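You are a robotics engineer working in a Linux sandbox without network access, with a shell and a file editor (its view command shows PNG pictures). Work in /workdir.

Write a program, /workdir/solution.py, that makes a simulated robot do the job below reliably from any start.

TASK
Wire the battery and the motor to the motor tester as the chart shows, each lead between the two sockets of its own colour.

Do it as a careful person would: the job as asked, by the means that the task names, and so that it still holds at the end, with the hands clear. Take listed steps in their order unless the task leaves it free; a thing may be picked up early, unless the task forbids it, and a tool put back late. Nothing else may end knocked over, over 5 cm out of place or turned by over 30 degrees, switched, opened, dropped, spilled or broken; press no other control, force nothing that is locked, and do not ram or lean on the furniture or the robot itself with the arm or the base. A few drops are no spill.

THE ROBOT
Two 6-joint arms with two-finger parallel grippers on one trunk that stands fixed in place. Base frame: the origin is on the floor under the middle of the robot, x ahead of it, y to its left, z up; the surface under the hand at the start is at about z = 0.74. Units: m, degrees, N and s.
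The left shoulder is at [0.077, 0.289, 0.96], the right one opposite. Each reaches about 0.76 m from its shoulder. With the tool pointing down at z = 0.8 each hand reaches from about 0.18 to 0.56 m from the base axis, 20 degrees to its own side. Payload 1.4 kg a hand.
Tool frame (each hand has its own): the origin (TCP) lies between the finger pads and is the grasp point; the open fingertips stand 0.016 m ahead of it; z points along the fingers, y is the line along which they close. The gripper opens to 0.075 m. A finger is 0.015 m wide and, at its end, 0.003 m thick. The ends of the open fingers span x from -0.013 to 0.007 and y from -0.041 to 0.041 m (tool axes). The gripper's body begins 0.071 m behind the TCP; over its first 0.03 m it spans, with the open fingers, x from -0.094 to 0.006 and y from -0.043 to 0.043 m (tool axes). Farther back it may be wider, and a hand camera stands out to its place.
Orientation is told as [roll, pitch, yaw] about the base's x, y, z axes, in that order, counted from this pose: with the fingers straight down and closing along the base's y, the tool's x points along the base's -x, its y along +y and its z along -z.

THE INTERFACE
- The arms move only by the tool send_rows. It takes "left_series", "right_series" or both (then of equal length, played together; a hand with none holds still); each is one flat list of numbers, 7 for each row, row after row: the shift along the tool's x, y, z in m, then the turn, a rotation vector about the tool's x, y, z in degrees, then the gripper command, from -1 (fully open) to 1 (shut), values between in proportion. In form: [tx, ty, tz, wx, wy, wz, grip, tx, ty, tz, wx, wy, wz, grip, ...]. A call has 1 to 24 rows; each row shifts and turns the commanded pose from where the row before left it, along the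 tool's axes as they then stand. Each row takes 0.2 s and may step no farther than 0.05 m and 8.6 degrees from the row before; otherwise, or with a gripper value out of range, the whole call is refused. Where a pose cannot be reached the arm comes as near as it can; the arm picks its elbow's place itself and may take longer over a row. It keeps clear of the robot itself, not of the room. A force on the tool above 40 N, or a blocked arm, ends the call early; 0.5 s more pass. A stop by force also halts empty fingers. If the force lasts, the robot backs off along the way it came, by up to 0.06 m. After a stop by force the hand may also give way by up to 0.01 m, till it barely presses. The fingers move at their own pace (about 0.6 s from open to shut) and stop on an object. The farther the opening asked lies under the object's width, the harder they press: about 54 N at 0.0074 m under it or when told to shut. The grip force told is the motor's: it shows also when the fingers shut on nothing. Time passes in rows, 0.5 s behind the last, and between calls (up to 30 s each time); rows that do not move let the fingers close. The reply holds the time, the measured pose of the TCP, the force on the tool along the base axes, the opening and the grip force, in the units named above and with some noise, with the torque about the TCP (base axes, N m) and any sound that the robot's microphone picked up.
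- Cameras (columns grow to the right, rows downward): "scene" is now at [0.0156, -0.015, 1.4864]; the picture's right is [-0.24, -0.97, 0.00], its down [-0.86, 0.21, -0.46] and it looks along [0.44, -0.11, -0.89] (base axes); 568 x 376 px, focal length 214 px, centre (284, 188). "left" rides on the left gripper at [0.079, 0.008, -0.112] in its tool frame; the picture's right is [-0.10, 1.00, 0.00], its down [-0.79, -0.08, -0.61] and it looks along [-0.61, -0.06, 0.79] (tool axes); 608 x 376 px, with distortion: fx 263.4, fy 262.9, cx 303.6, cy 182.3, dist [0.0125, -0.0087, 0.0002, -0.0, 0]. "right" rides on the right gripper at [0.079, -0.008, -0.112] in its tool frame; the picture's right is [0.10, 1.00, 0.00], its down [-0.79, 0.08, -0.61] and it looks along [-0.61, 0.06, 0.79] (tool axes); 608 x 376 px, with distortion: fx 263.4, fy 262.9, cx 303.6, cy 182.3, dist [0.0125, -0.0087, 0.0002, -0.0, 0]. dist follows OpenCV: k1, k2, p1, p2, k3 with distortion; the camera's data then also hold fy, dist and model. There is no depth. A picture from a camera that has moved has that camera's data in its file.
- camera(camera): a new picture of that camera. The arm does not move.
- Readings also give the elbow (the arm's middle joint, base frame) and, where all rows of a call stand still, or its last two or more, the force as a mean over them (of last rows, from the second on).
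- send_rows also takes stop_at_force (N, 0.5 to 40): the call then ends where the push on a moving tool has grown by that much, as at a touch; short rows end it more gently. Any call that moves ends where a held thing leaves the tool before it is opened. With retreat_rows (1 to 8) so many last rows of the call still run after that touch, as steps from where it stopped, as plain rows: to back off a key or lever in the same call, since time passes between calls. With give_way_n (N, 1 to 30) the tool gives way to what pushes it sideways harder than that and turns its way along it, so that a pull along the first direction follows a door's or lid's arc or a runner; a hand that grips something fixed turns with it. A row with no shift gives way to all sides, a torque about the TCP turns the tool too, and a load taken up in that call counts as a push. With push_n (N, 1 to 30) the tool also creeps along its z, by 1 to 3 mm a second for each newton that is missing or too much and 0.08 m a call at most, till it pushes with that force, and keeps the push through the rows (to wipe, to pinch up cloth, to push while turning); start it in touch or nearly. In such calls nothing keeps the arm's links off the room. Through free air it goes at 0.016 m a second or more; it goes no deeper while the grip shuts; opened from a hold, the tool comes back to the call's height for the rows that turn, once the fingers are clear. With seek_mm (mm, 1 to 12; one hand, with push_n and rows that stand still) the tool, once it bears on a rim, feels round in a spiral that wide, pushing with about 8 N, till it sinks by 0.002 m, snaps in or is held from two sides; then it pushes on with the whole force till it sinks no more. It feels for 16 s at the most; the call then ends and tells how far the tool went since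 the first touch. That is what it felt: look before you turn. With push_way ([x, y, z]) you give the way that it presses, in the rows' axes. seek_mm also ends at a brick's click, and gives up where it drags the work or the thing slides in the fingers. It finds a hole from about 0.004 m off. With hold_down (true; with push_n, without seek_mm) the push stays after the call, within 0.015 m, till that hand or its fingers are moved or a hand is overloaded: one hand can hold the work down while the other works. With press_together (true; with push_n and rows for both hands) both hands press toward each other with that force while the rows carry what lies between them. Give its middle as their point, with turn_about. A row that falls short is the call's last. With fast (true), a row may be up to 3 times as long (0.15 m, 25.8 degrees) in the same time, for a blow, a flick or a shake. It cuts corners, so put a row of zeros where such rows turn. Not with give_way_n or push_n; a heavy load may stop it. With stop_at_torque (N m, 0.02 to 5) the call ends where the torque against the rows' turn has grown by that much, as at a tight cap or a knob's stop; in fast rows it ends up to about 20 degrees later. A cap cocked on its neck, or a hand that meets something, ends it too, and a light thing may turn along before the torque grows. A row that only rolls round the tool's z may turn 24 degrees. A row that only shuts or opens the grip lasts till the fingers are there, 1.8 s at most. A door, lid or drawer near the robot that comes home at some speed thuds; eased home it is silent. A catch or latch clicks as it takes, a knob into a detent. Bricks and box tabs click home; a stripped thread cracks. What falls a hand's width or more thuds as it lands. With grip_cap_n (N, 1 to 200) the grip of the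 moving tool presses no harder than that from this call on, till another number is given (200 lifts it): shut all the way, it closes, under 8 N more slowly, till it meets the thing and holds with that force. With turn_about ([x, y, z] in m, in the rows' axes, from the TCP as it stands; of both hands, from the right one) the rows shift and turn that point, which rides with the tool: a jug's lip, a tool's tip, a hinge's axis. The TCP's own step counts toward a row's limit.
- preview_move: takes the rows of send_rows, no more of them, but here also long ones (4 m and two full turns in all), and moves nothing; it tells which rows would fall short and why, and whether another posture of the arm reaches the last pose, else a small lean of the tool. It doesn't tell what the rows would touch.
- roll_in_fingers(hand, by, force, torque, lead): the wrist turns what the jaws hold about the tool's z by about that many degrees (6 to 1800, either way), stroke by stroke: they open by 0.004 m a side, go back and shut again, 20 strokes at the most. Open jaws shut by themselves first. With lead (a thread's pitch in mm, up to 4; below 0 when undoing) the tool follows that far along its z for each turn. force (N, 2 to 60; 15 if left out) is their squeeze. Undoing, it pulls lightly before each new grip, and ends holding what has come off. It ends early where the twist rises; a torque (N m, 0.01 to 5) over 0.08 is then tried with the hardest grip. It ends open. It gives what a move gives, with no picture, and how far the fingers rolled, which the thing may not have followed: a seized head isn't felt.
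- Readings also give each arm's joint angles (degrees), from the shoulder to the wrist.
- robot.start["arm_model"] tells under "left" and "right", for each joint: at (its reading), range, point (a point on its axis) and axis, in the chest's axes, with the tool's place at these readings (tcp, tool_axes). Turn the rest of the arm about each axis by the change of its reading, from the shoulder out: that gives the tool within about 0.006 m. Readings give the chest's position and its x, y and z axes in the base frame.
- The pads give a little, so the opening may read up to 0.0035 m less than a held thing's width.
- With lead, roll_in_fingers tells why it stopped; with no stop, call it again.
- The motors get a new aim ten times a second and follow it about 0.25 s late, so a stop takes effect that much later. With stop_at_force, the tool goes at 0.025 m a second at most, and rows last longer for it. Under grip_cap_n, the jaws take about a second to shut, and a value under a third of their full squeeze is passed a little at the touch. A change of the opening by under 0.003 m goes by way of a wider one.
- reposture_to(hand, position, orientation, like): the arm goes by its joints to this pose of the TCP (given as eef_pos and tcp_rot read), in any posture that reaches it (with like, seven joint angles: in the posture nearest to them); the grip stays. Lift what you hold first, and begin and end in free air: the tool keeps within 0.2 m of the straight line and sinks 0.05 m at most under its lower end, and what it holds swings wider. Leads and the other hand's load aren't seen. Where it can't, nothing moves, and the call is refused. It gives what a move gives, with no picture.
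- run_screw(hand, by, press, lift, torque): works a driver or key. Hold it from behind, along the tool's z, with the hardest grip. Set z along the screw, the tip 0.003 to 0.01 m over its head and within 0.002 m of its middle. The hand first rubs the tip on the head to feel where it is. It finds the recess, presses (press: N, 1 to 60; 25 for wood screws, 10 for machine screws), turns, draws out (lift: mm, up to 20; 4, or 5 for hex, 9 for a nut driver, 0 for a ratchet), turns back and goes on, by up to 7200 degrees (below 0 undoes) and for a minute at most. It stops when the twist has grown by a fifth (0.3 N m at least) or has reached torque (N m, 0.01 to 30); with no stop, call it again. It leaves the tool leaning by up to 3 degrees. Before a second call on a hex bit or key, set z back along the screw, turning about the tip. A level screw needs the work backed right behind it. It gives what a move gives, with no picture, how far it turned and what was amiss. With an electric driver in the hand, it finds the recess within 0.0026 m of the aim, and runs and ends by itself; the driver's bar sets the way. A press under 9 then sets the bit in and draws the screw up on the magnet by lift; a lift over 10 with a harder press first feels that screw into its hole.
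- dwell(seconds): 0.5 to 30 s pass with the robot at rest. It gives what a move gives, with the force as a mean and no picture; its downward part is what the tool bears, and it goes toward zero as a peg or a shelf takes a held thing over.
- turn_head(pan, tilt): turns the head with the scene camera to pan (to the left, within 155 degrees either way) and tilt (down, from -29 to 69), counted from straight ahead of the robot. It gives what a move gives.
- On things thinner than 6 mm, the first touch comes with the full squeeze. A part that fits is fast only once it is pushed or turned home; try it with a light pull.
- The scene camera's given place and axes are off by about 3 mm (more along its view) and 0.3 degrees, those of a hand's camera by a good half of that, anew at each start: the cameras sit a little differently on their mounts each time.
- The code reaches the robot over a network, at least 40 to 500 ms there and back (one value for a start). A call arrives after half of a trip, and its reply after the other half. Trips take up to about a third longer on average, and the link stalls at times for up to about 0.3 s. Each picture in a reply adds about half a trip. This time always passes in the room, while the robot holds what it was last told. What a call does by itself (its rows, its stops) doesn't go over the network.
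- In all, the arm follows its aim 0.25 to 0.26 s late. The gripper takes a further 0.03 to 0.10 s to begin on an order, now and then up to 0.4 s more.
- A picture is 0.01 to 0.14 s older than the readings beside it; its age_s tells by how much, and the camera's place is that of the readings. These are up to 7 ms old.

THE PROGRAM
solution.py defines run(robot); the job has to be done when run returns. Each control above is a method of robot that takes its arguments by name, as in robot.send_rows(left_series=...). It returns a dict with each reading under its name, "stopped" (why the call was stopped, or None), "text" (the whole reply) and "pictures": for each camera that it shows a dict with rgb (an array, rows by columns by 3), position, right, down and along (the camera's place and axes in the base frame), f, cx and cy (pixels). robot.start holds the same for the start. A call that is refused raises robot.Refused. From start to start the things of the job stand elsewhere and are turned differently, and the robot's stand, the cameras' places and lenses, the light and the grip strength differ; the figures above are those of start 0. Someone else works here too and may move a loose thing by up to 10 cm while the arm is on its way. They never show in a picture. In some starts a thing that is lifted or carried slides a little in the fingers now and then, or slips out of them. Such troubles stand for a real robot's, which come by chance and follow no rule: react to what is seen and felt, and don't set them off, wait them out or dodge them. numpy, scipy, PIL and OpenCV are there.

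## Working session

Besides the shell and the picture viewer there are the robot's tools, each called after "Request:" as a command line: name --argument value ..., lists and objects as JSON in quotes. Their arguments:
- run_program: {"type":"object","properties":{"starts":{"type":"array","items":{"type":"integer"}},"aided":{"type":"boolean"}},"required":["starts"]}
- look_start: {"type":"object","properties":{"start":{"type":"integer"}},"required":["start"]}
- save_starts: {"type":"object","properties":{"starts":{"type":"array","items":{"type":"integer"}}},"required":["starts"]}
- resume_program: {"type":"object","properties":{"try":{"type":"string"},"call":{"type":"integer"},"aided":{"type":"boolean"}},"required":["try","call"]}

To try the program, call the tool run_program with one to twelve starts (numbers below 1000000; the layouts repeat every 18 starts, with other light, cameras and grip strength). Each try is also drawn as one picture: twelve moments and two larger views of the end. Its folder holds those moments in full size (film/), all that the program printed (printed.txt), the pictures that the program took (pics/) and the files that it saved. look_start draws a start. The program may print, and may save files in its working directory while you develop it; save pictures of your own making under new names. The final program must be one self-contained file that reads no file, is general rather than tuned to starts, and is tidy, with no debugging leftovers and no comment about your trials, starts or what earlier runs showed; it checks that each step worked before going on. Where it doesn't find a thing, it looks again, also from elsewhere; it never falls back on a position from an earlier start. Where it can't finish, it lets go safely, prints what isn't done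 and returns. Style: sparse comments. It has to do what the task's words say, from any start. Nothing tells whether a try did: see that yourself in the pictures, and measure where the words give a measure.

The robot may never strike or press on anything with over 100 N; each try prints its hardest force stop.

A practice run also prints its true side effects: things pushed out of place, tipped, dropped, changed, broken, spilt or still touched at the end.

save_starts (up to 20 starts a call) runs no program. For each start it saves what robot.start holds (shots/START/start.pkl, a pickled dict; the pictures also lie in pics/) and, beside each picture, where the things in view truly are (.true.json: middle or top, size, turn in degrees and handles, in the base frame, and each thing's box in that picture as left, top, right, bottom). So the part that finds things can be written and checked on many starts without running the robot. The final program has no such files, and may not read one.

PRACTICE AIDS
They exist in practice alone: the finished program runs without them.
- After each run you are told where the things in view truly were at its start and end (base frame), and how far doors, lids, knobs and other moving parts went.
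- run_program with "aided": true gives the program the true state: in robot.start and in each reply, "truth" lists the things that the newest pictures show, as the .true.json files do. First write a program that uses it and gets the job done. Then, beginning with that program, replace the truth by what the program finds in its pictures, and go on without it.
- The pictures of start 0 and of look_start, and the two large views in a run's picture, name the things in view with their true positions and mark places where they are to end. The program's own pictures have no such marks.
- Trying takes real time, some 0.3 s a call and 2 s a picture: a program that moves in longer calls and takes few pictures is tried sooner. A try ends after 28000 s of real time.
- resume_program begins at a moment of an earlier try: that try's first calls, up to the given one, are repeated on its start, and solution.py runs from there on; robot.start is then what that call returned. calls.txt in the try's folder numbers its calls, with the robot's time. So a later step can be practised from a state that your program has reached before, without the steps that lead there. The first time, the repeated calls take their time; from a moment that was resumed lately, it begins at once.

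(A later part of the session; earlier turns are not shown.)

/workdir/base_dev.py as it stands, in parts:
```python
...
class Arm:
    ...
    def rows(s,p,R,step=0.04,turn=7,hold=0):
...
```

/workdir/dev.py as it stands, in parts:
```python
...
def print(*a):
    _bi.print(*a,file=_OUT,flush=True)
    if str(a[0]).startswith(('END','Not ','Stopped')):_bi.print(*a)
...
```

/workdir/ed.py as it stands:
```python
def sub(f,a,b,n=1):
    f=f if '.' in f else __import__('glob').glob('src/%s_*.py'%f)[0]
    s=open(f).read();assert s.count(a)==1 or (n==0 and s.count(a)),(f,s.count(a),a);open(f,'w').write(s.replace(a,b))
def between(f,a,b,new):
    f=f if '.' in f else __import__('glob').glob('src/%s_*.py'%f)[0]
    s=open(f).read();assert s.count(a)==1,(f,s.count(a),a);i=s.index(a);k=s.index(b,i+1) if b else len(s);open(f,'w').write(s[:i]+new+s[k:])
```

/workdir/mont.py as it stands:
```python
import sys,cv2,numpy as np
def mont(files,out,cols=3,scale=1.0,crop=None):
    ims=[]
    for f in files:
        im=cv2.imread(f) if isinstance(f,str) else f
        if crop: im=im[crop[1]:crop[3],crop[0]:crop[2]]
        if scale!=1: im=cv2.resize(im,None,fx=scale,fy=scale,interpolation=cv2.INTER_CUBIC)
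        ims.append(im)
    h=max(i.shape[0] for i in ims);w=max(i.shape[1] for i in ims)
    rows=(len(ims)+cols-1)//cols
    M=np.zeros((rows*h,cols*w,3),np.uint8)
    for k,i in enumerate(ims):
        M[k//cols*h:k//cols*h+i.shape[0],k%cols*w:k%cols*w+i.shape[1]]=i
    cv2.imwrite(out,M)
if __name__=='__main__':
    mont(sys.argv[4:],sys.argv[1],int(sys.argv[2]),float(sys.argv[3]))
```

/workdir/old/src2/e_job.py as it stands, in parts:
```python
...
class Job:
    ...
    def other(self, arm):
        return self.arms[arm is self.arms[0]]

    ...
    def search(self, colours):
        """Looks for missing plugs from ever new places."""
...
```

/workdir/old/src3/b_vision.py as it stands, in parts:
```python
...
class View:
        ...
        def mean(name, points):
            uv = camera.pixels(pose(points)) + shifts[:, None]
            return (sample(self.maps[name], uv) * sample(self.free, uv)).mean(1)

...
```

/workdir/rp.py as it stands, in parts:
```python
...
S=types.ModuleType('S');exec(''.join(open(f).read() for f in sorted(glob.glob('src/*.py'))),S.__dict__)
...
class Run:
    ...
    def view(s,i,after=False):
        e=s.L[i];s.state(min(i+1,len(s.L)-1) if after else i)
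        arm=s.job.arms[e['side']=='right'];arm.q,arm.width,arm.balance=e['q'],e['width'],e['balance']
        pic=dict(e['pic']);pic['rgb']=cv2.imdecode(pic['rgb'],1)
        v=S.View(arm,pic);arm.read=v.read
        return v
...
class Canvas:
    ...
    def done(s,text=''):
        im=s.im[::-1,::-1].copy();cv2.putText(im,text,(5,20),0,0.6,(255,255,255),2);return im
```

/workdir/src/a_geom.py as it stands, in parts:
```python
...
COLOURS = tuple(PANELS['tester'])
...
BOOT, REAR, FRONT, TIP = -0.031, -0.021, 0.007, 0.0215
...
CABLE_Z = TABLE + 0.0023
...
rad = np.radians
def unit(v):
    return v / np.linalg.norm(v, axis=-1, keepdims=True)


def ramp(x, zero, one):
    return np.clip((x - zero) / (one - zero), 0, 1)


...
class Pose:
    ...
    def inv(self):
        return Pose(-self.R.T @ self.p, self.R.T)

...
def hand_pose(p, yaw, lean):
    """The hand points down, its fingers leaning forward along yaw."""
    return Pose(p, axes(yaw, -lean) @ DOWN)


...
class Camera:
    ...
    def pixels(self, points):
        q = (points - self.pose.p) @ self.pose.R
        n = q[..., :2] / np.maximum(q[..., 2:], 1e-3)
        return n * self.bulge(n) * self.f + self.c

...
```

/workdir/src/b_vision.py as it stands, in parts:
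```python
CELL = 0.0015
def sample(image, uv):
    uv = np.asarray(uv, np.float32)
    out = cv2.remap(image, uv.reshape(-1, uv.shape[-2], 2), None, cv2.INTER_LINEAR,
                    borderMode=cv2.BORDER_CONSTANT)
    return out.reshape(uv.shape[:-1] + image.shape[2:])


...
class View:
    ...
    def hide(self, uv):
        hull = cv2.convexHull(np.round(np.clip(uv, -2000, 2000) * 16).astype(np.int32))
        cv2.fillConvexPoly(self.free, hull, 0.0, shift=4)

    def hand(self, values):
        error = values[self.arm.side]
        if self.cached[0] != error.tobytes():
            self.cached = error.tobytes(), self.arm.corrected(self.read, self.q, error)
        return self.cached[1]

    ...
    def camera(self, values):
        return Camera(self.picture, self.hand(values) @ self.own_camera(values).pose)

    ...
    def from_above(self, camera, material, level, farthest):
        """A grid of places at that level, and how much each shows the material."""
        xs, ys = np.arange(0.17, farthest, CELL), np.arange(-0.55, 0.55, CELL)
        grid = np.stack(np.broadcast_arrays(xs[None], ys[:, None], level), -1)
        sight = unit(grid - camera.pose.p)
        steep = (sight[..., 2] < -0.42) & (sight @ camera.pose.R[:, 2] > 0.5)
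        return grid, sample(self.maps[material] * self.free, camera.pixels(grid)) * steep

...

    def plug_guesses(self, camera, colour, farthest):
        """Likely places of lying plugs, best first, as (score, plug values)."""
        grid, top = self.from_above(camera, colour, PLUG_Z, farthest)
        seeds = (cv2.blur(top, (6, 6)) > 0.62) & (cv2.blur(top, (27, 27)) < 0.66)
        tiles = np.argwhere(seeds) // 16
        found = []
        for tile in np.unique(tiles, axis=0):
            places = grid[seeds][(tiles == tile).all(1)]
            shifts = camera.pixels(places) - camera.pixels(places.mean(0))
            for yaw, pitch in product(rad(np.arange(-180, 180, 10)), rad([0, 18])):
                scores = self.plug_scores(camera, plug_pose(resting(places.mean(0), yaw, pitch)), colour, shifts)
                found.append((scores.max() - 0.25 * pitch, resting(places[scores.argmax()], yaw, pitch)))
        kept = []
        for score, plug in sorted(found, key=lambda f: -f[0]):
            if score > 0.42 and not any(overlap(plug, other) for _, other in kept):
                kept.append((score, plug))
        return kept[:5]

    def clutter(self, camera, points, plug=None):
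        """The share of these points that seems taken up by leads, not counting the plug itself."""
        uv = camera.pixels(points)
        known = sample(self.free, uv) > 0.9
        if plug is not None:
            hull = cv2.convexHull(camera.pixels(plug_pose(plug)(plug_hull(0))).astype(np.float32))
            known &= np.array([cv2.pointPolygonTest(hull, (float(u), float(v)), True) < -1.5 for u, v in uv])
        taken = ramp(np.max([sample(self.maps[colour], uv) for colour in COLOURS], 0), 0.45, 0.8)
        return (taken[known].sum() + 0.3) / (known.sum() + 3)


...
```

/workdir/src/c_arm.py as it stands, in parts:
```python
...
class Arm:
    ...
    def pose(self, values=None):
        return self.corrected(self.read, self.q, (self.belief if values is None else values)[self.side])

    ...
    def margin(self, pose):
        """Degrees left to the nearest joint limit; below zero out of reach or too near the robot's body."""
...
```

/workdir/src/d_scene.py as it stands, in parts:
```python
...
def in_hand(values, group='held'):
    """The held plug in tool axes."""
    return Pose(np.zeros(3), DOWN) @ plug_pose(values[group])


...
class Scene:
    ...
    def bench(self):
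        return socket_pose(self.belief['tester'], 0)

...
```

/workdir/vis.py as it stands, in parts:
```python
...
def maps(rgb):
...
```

```bash
cd /workdir; cat > e2.py <<'E'
from ed import *
sub('b','''    def clutter(self, camera, points, plug=None):''','''    def cover(self, camera, pose, colour):
        """The share of a plug's body that other leads hide."""
        eye = pose.inv()(camera.pose.p)
        side = unit(np.array([0, -eye[2], eye[1]]))
        uv = camera.pixels(pose([[s, 0, 0] + t * side for s in np.linspace(REAR, FRONT, 15) for t in np.linspace(-0.0045, 0.0045, 5)]))
        others = np.max([sample(self.maps[other] * self.past_fingers, uv) for other in COLOURS if other != colour], 0)
        return (ramp(others, 0.5, 0.9) * ramp(sample(self.maps[colour], uv), 0.3, 0.1)).mean()

    def clutter(self, camera, points, plug=None):''')
E
python3 e2.py; cat > t24.py <<'E'
from rp import *
import re
out=[]
for name in ['015_start%d'%s for s in (2,3,4,5,6,7,8,9,10,11,12,13)]:
    R=Run(name);j=R.job;b=j.belief;col=None
    for l in open(R.dir+'/trace.txt'):
        m=re.search(r'(PLAN \w+|DRAW_OUT \(\S+) \'?(\w+)',l)
        if m: col=m[2]
        m=re.search(r'p(\d+) watch far',l)
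        if m:
            i=int(m[1]);v=R.view(i,True)
            out.append((round(float(v.cover(v.camera(b),v.hand(b)@S.in_hand(b),col)),2),name[9:],i,col,'plug_in' in R.L[i]['where']))
out.sort(reverse=True)
print(len(out));print([o[:4] for o in out if o[4]][:45]);print([o[:4] for o in out if not o[4]][:25])
E
time python3 t24.py
```

```text
300
[(0.22, '8', 42, 'black'), (0.18, '9', 78, 'red'), (0.15, '2', 54, 'black'), (0.13, '9', 101, 'red'), (0.13, '2', 49, 'black'), (0.1, '2', 44, 'black'), (0.09, '10', 16, 'blue'), (0.07, '2', 112, 'blue'), (0.07, '12', 66, 'black'), (0.05, '9', 83, 'red'), (0.04, '9', 96, 'red'), (0.04, '9', 87, 'red'), (0.04, '6', 17, 'blue'), (0.03, '9', 92, 'red'), (0.03, '9', 16, 'blue'), (0.03, '6', 11, 'blue'), (0.03, '3', 41, 'orange'), (0.03, '3', 21, 'blue'), (0.02, '8', 17, 'blue'), (0.02, '8', 10, 'blue'), (0.02, '7', 33, 'black'), (0.02, '4', 106, 'blue'), (0.02, '3', 10, 'blue'), (0.01, '9', 10, 'blue'), (0.01, '7', 21, 'orange'), (0.01, '6', 70, 'red'), (0.01, '6', 32, 'orange'), (0.01, '4', 62, 'red'), (0.01, '2', 90, 'black'), (0.01, '13', 69, 'yellow'), (0.0, '9', 70, 'black'), (0.0, '9', 66, 'black'), (0.0, '9', 62, 'black'), (0.0, '9', 58, 'black'), (0.0, '9', 52, 'black'), (0.0, '9', 46, 'orange'), (0.0, '9', 36, 'orange'), (0.0, '9', 29, 'yellow'), (0.0, '9', 23, 'yellow'), (0.0, '8', 153, 'red'), (0.0, '8', 143, 'red'), (0.0, '8', 129, 'red'), (0.0, '8', 119, 'red'), (0.0, '8', 97, 'yellow'), (0.0, '8', 90, 'yellow')]
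[(0.37, '2', 43, 'black'), (0.27, '9', 77, 'red'), (0.24, '10', 67, 'red'), (0.13, '4', 31, 'black'), (0.12, '12', 32, 'orange'), (0.12, '11', 56, 'orange'), (0.09, '10', 15, 'blue'), (0.07, '2', 104, 'blue'), (0.07, '13', 101, 'black'), (0.06, '8', 148, 'red'), (0.06, '4', 49, 'orange'), (0.05, '9', 15, 'blue'), (0.04, '4', 9, 'orange'), (0.03, '8', 124, 'red'), (0.03, '3', 40, 'orange'), (0.02, '8', 25, 'orange'), (0.02, '5', 20, 'blue'), (0.02, '11', 50, 'orange'), (0.01, '8', 16, 'blue'), (0.01, '7', 52, 'red'), (0.01, '5', 97, 'red'), (0.0, '9', 112, 'red'), (0.0, '9', 57, 'black'), (0.0, '9', 51, 'black'), (0.0, '9', 45, 'orange')]
real	0m11.324s
user	0m11.366s
sys	0m0.132s
```

```bash
cd /workdir; cat > t25.py <<'E'
from rp import *
ims=[]
for a in sys.argv[1:]:
    n,i=a.rsplit(':',1);i=int(i);R=Run(n if '_' in n else '015_start'+n);v=R.view(i,True);b=R.job.belief
    c=v.camera(b).pixels((v.hand(b)@S.in_hand(b)).p).astype(int)
    ims.append(Canvas(v,(c[0]-60,c[1]-65,c[0]+60,c[1]+50),2.5).done(a))
mont(ims,'v/m.png',6,1)
E
python3 t25.py 8:42 9:78 2:54 9:101 2:44 10:16 2:112 12:66 9:83 9:96 6:17 9:92 9:77 10:67 4:31 12:32 13:101 8:148
```

```text
(no output)
```

View /workdir/v/m.png

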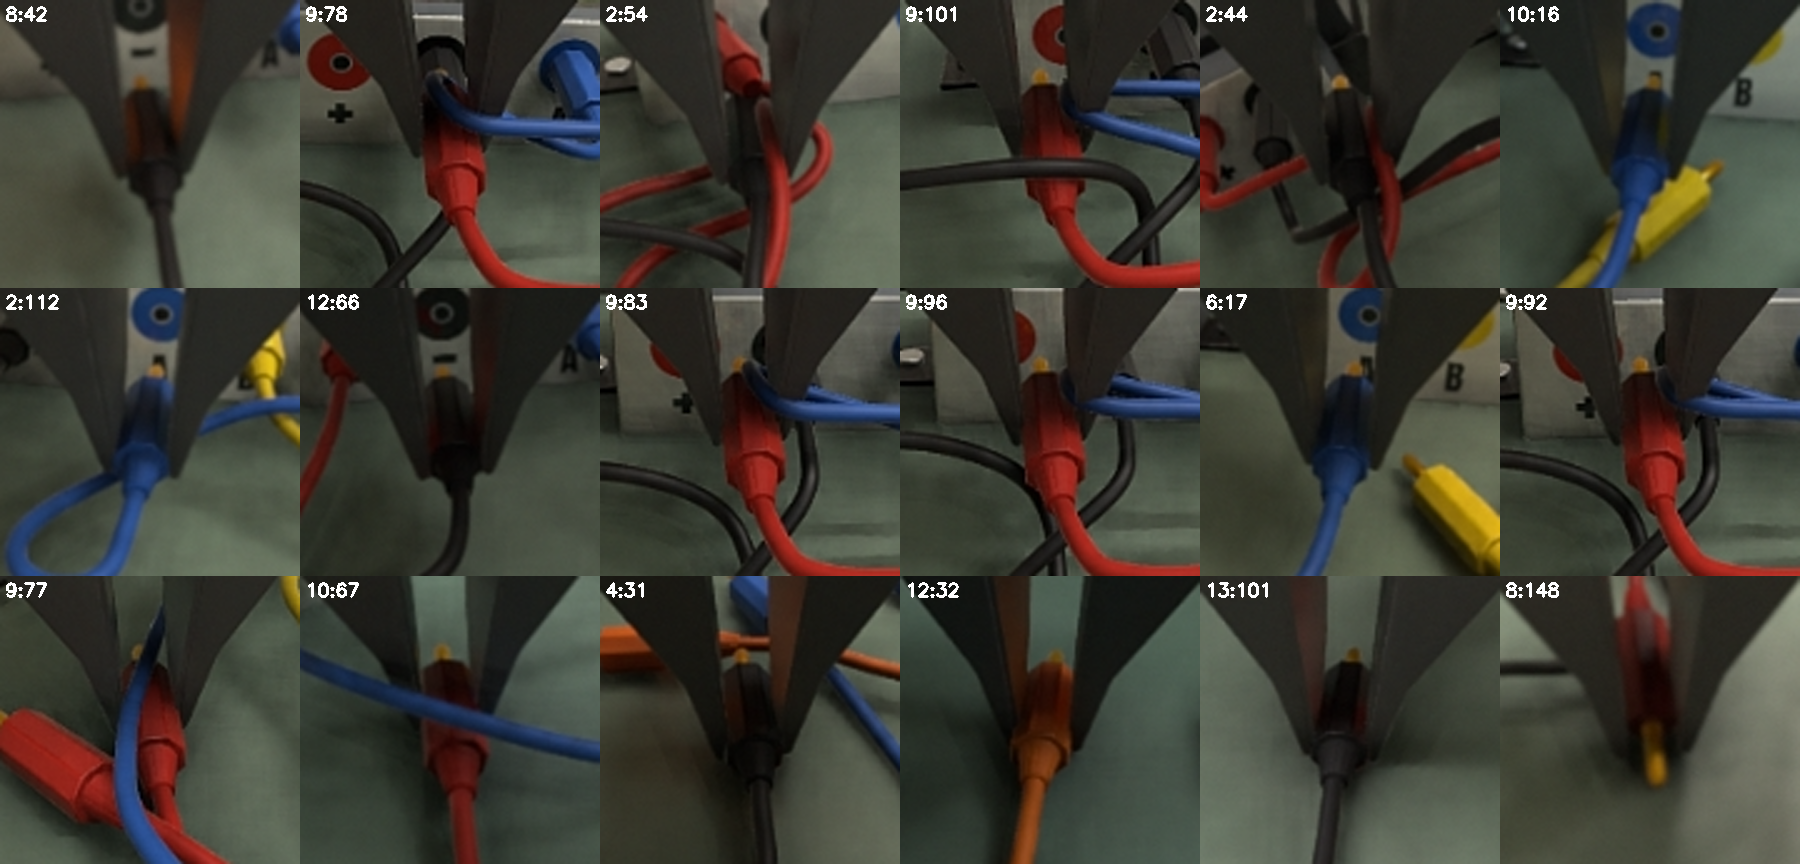

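```bash
cd /workdir; cat > e3.py <<'E'
from ed import *
sub('b','''    def plug_guesses(self''','''    def crossings(self, camera, colours, farthest):
        """Pairs (upper, lower) of leads of which one breaks the line of the other."""
        seen = {colour: self.from_above(camera, colour, CABLE_Z, farthest)[1] for colour in colours}
        x, y = np.meshgrid(*[np.arange(-12, 13) * CELL] * 2)
        found = Counter()
        for yaw in rad(np.arange(0, 180, 10)):
            along, across = x * np.cos(yaw) + y * np.sin(yaw), abs(y * np.cos(yaw) - x * np.sin(yaw))
            arms = [(side * along > 0.007) & (side * along < 0.016) & (across < 0.001) for side in (1, -1)]
            for lower in colours:
                line = np.minimum(*[cv2.filter2D(seen[lower], -1, arm / arm.sum()) for arm in arms])
                for upper in set(colours) - {lower}:
                    found[upper, lower] = max(found[upper, lower], (line * (seen[upper] - seen[lower])).max())
        return found

    def plug_guesses(self''')
E
python3 e3.py; cat > t26.py <<'E'
from rp import *
import time
for name in ['015_start%d'%s for s in (2,3,4,5,6,7,8,9,10,11,12,13)]:
    R=Run(name);b=R.job.belief
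    for i in [i for i in range(9) if 'overview' in R.L[i]['where']][:2]:
        v=R.view(i,True);t=time.time();f=v.crossings(v.camera(b),S.COLOURS,R.job.scene.bench().p[0]-0.02)
        print(name,i,[(k,round(float(x),2)) for k,x in f.most_common(5) if x>0.3],'%.2f'%(time.time()-t))
E
python3 t26.py
```

```text
015_start2 2 [(('blue', 'yellow'), 0.87), (('black', 'red'), 0.7), (('black', 'blue'), 0.57), (('blue', 'black'), 0.49), (('orange', 'black'), 0.48)] 0.84
015_start2 5 [(('blue', 'yellow'), 0.48), (('black', 'red'), 0.37), (('red', 'black'), 0.36)] 0.83
015_start3 3 [(('red', 'blue'), 0.91), (('black', 'blue'), 0.77), (('blue', 'black'), 0.75), (('red', 'black'), 0.69), (('black', 'red'), 0.56)] 0.84
015_start3 6 [(('black', 'blue'), 0.81), (('yellow', 'blue'), 0.49), (('red', 'blue'), 0.44), (('black', 'orange'), 0.42), (('orange', 'blue'), 0.41)] 0.85
015_start4 3 [(('yellow', 'orange'), 0.89), (('black', 'red'), 0.57), (('red', 'black'), 0.49), (('black', 'blue'), 0.48), (('blue', 'black'), 0.38)] 0.85
015_start4 6 [(('yellow', 'orange'), 0.97), (('red', 'blue'), 0.89), (('black', 'blue'), 0.42), (('black', 'orange'), 0.31), (('black', 'red'), 0.3)] 0.85
015_start5 4 [(('black', 'blue'), 0.78), (('black', 'red'), 0.59), (('red', 'black'), 0.58), (('black', 'orange'), 0.56), (('orange', 'black'), 0.45)] 0.74
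015_start5 7 [(('blue', 'black'), 0.44), (('red', 'black'), 0.36), (('black', 'blue'), 0.36), (('black', 'red'), 0.35)] 0.71
015_start6 5 [(('yellow', 'orange'), 0.64), (('black', 'blue'), 0.58), (('black', 'orange'), 0.47), (('orange', 'red'), 0.45), (('red', 'black'), 0.38)] 0.88
015_start6 7 [(('orange', 'red'), 0.71), (('black', 'blue'), 0.69), (('black', 'orange'), 0.53), (('black', 'red'), 0.48), (('blue', 'black'), 0.44)] 0.87
015_start7 2 [(('black', 'orange'), 0.93), (('orange', 'red'), 0.84), (('black', 'blue'), 0.7), (('orange', 'black'), 0.51), (('blue', 'black'), 0.51)] 0.75
015_start7 5 [(('orange', 'red'), 0.99), (('black', 'orange'), 0.92), (('yellow', 'orange'), 0.48), (('black', 'red'), 0.47), (('black', 'blue'), 0.38)] 0.79
015_start8 3 [(('orange', 'red'), 0.88), (('red', 'orange'), 0.83), (('red', 'black'), 0.71), (('black', 'orange'), 0.54), (('blue', 'black'), 0.54)] 0.69
015_start8 6 [(('orange', 'red'), 1.0), (('red', 'orange'), 0.83), (('black', 'orange'), 0.55), (('black', 'red'), 0.53), (('orange', 'black'), 0.49)] 0.68
015_start9 4 [(('red', 'orange'), 0.99), (('yellow', 'blue'), 0.43), (('black', 'red'), 0.43), (('orange', 'red'), 0.38), (('black', 'orange'), 0.34)] 1.51
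015_start9 6 [(('red', 'orange'), 0.98), (('yellow', 'blue'), 0.76), (('orange', 'black'), 0.75), (('black', 'blue'), 0.65), (('red', 'black'), 0.62)] 0.81
015_start10 2 [(('black', 'blue'), 0.54), (('blue', 'black'), 0.5), (('black', 'red'), 0.49), (('black', 'orange'), 0.43), (('orange', 'black'), 0.42)] 0.73
015_start10 5 [(('black', 'orange'), 0.49), (('orange', 'red'), 0.43), (('orange', 'black'), 0.42), (('red', 'orange'), 0.36)] 0.69
015_start11 2 [(('blue', 'black'), 0.61), (('black', 'orange'), 0.47), (('orange', 'black'), 0.45), (('red', 'black'), 0.39), (('black', 'red'), 0.38)] 0.73
015_start11 5 [(('black', 'orange'), 0.36), (('black', 'red'), 0.31)] 0.71
015_start12 2 [(('black', 'blue'), 0.66), (('orange', 'black'), 0.5), (('blue', 'black'), 0.5), (('black', 'orange'), 0.35)] 0.78
015_start12 5 [(('black', 'red'), 0.49), (('black', 'blue'), 0.38), (('red', 'black'), 0.37), (('blue', 'black'), 0.36)] 0.78
015_start13 2 [(('black', 'blue'), 0.71), (('blue', 'black'), 0.68), (('orange', 'black'), 0.67), (('black', 'orange'), 0.47), (('black', 'red'), 0.45)] 0.74
015_start13 5 [(('black', 'red'), 0.47), (('blue', 'black'), 0.4), (('orange', 'black'), 0.33)] 0.81
```

```bash
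cd /workdir; cat > e4.py <<'E'
from ed import *
between('b','    def crossings(self','    def plug_guesses(self','''    def crossings(self, camera, colours, farthest):
        """Pairs (upper, lower) of leads of which one breaks the line of the other."""
        x, y = np.meshgrid(*[np.arange(-12, 13) * CELL] * 2)
        rays = [(x * np.cos(a) + y * np.sin(a), y * np.cos(a) - x * np.sin(a)) for a in rad(np.arange(0, 360, 12))]
        rays = [(along > 0.007) & (along < 0.016) & (abs(across) < 0.001) for along, across in rays]
        seen, line = {}, {}
        for colour in colours:
            seen[colour] = self.from_above(camera, colour, CABLE_Z, farthest)[1]
            ways = np.array([cv2.filter2D(seen[colour], -1, ray / ray.sum()) for ray in rays])
            line[colour] = np.minimum(*np.split(ways, 2)).max(0)
        return {(upper, lower):(line[upper] * line[lower] * (seen[upper] - seen[lower])).max() for upper, lower in permutations(colours, 2)}

''')
E
python3 e4.py; sed -i 's/f.most_common(5)/sorted(f.items(),key=lambda k:-k[1])[:4]/; s/x>0.3/x>0.45/' t26.py; python3 t26.py
```

```text
015_start2 2 [] 0.71
015_start2 5 [] 0.68
015_start3 3 [(('red', 'blue'), 0.75)] 0.66
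015_start3 6 [] 0.66
015_start4 3 [] 0.66
015_start4 6 [(('red', 'blue'), 0.49)] 0.67
015_start5 4 [] 0.59
015_start5 7 [] 0.58
015_start6 5 [] 0.70
015_start6 7 [] 0.69
015_start7 2 [(('orange', 'red'), 0.58), (('black', 'orange'), 0.5)] 0.62
015_start7 5 [(('orange', 'red'), 0.99)] 0.67
015_start8 3 [(('orange', 'red'), 0.79), (('red', 'black'), 0.46)] 0.57
015_start8 6 [(('orange', 'red'), 0.99), (('red', 'orange'), 0.51), (('orange', 'black'), 0.48)] 0.57
015_start9 4 [(('red', 'orange'), 1.0)] 1.25
015_start9 6 [(('red', 'orange'), 0.95), (('orange', 'black'), 0.56), (('red', 'black'), 0.52)] 0.68
015_start10 2 [] 0.58
015_start10 5 [] 0.56
015_start11 2 [] 0.60
015_start11 5 [] 0.63
015_start12 2 [] 0.66
015_start12 5 [] 0.66
015_start13 2 [] 0.61
015_start13 5 [] 0.65
```

```bash
cd /workdir; for s in 2 3 4 5 6 7 8 9 10 11 12 13; do f=runs/015_start$s/trace.txt; echo "$s snaps $(grep -o 'heard: [a-z, ]*' $f | grep -o snap | wc -l) pops $(grep -o 'heard: [a-z, ]*' $f | grep -o pop | wc -l) nosnap $(grep -c WITHOUT $f) others: $(grep -o 'heard: [a-z, ]*' $f | grep -vE 'heard: (snap|pop)$' | sort | uniq -c | tr '\n' ' ')"; done; python3 - <<'E'
from rp import *
F=[]
for s in (2,3,4,5,6,7,8,10,11,12,13):
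    R=Run('015_start%d'%s)
    for n,k,t in R.D['txt']:
        side='left' if 'left_series' in k else 'right';rows=np.array(k[side+'_series']).reshape(-1,7)
        if rows[-1,6]==1 and np.linalg.norm(rows[:,:3],axis=1).max()>0.012:
            f=[l for l in t.split('\n') if l.startswith(side+'_force')][0]
            F.append(eval(f.split(':')[1]))
F=np.array(F);print(len(F),F.mean(0),F.std(0),np.percentile(np.linalg.norm(F,axis=1),[50,90,99]))
E
```

```text
2 snaps 11 pops 1 nosnap 0 others: 
3 snaps 9 pops 1 nosnap 0 others: 
4 snaps 12 pops 2 nosnap 0 others: 
5 snaps 11 pops 1 nosnap 0 others: 
6 snaps 11 pops 1 nosnap 0 others: 
7 snaps 10 pops 0 nosnap 0 others: 
8 snaps 14 pops 4 nosnap 0 others: 
9 snaps 8 pops 2 nosnap 0 others:       1 heard: thud, thud, thud 
10 snaps 11 pops 1 nosnap 0 others: 
11 snaps 10 pops 0 nosnap 0 others: 
12 snaps 10 pops 0 nosnap 0 others: 
13 snaps 10 pops 0 nosnap 0 others: 
145 [-0.4283  0.1752 -0.269 ] [1.9607 2.398  1.0217] [2.4597 3.8084 5.5777]
```

```bash
cd /workdir; python3 - <<'E'
from rp import *
R=Run('015_start9');a=R.job.arms[0]
print(np.degrees(a.chain.limits).round())
for z in (0.875,0.92,0.97):
  for lean in (8,0,-8,-16):
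    print(z,lean,[[round(a.margin(S.hand_pose([x,y,z],0,S.rad(lean)))) for x in (0.22,0.25,0.3,0.35,0.4,0.45)] for y in (0.0,0.12,0.24)])
E
```

```text
[[-148.  173.]
 [ -88.  118.]
 [  20.  175.]
 [ -88.   88.]
 [   2.  178.]
 [-118.  118.]]
0.875 8 [[-1, 36, 33, 30, 23, 12], [-1, 42, 41, 39, 35, 29], [-1, 38, 44, 43, 40, 34]]
0.875 0 [[-1, 30, 26, 20, 11, -112], [-1, 36, 34, 30, 25, 16], [-1, 37, 36, 34, 29, 22]]
0.875 -8 [[27, 24, 19, 11, -43, -65], [32, 30, 26, 21, 14, 1], [32, 31, 29, 25, 19, 10]]
0.875 -16 [[21, 18, 10, -4, -134, -111], [26, 24, 19, 12, 2, -96], [26, 25, 21, 16, 8, -30]]
0.92 8 [[-1, 26, 24, 20, 13, -74], [-1, 32, 31, 29, 26, 19], [-1, 32, 33, 33, 30, 25]]
0.92 0 [[-1, 21, 17, 11, -7, -158], [-1, 26, 24, 21, 15, 6], [-1, 26, 26, 24, 20, 13]]
0.92 -8 [[17, 15, 9, 0, -123, -226], [21, 20, 17, 12, 4, -55], [20, 21, 19, 15, 10, -2]]
0.92 -16 [[12, 9, 1, -99, -134, -149], [16, 14, 10, 3, -50, -166], [16, 15, 12, 7, -6, -119]]
0.97 8 [[-1, 15, 13, 8, -13, -159], [-1, 20, 20, 18, 14, 7], [-1, 20, 22, 21, 19, 14]]
0.97 0 [[-1, 10, 5, -13, -112, -161], [-1, 15, 13, 10, 4, -77], [-1, 14, 15, 13, 9, 1]]
0.97 -8 [[6, 4, -14, -104, -135, -266], [10, 9, 6, 1, -55, -128], [9, 9, 8, 4, -10, -117]]
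0.97 -16 [[1, -14, -76, -127, -222, -296], [5, 3, -6, -50, -135, -126], [4, 4, 1, -23, -90, -121]]
```

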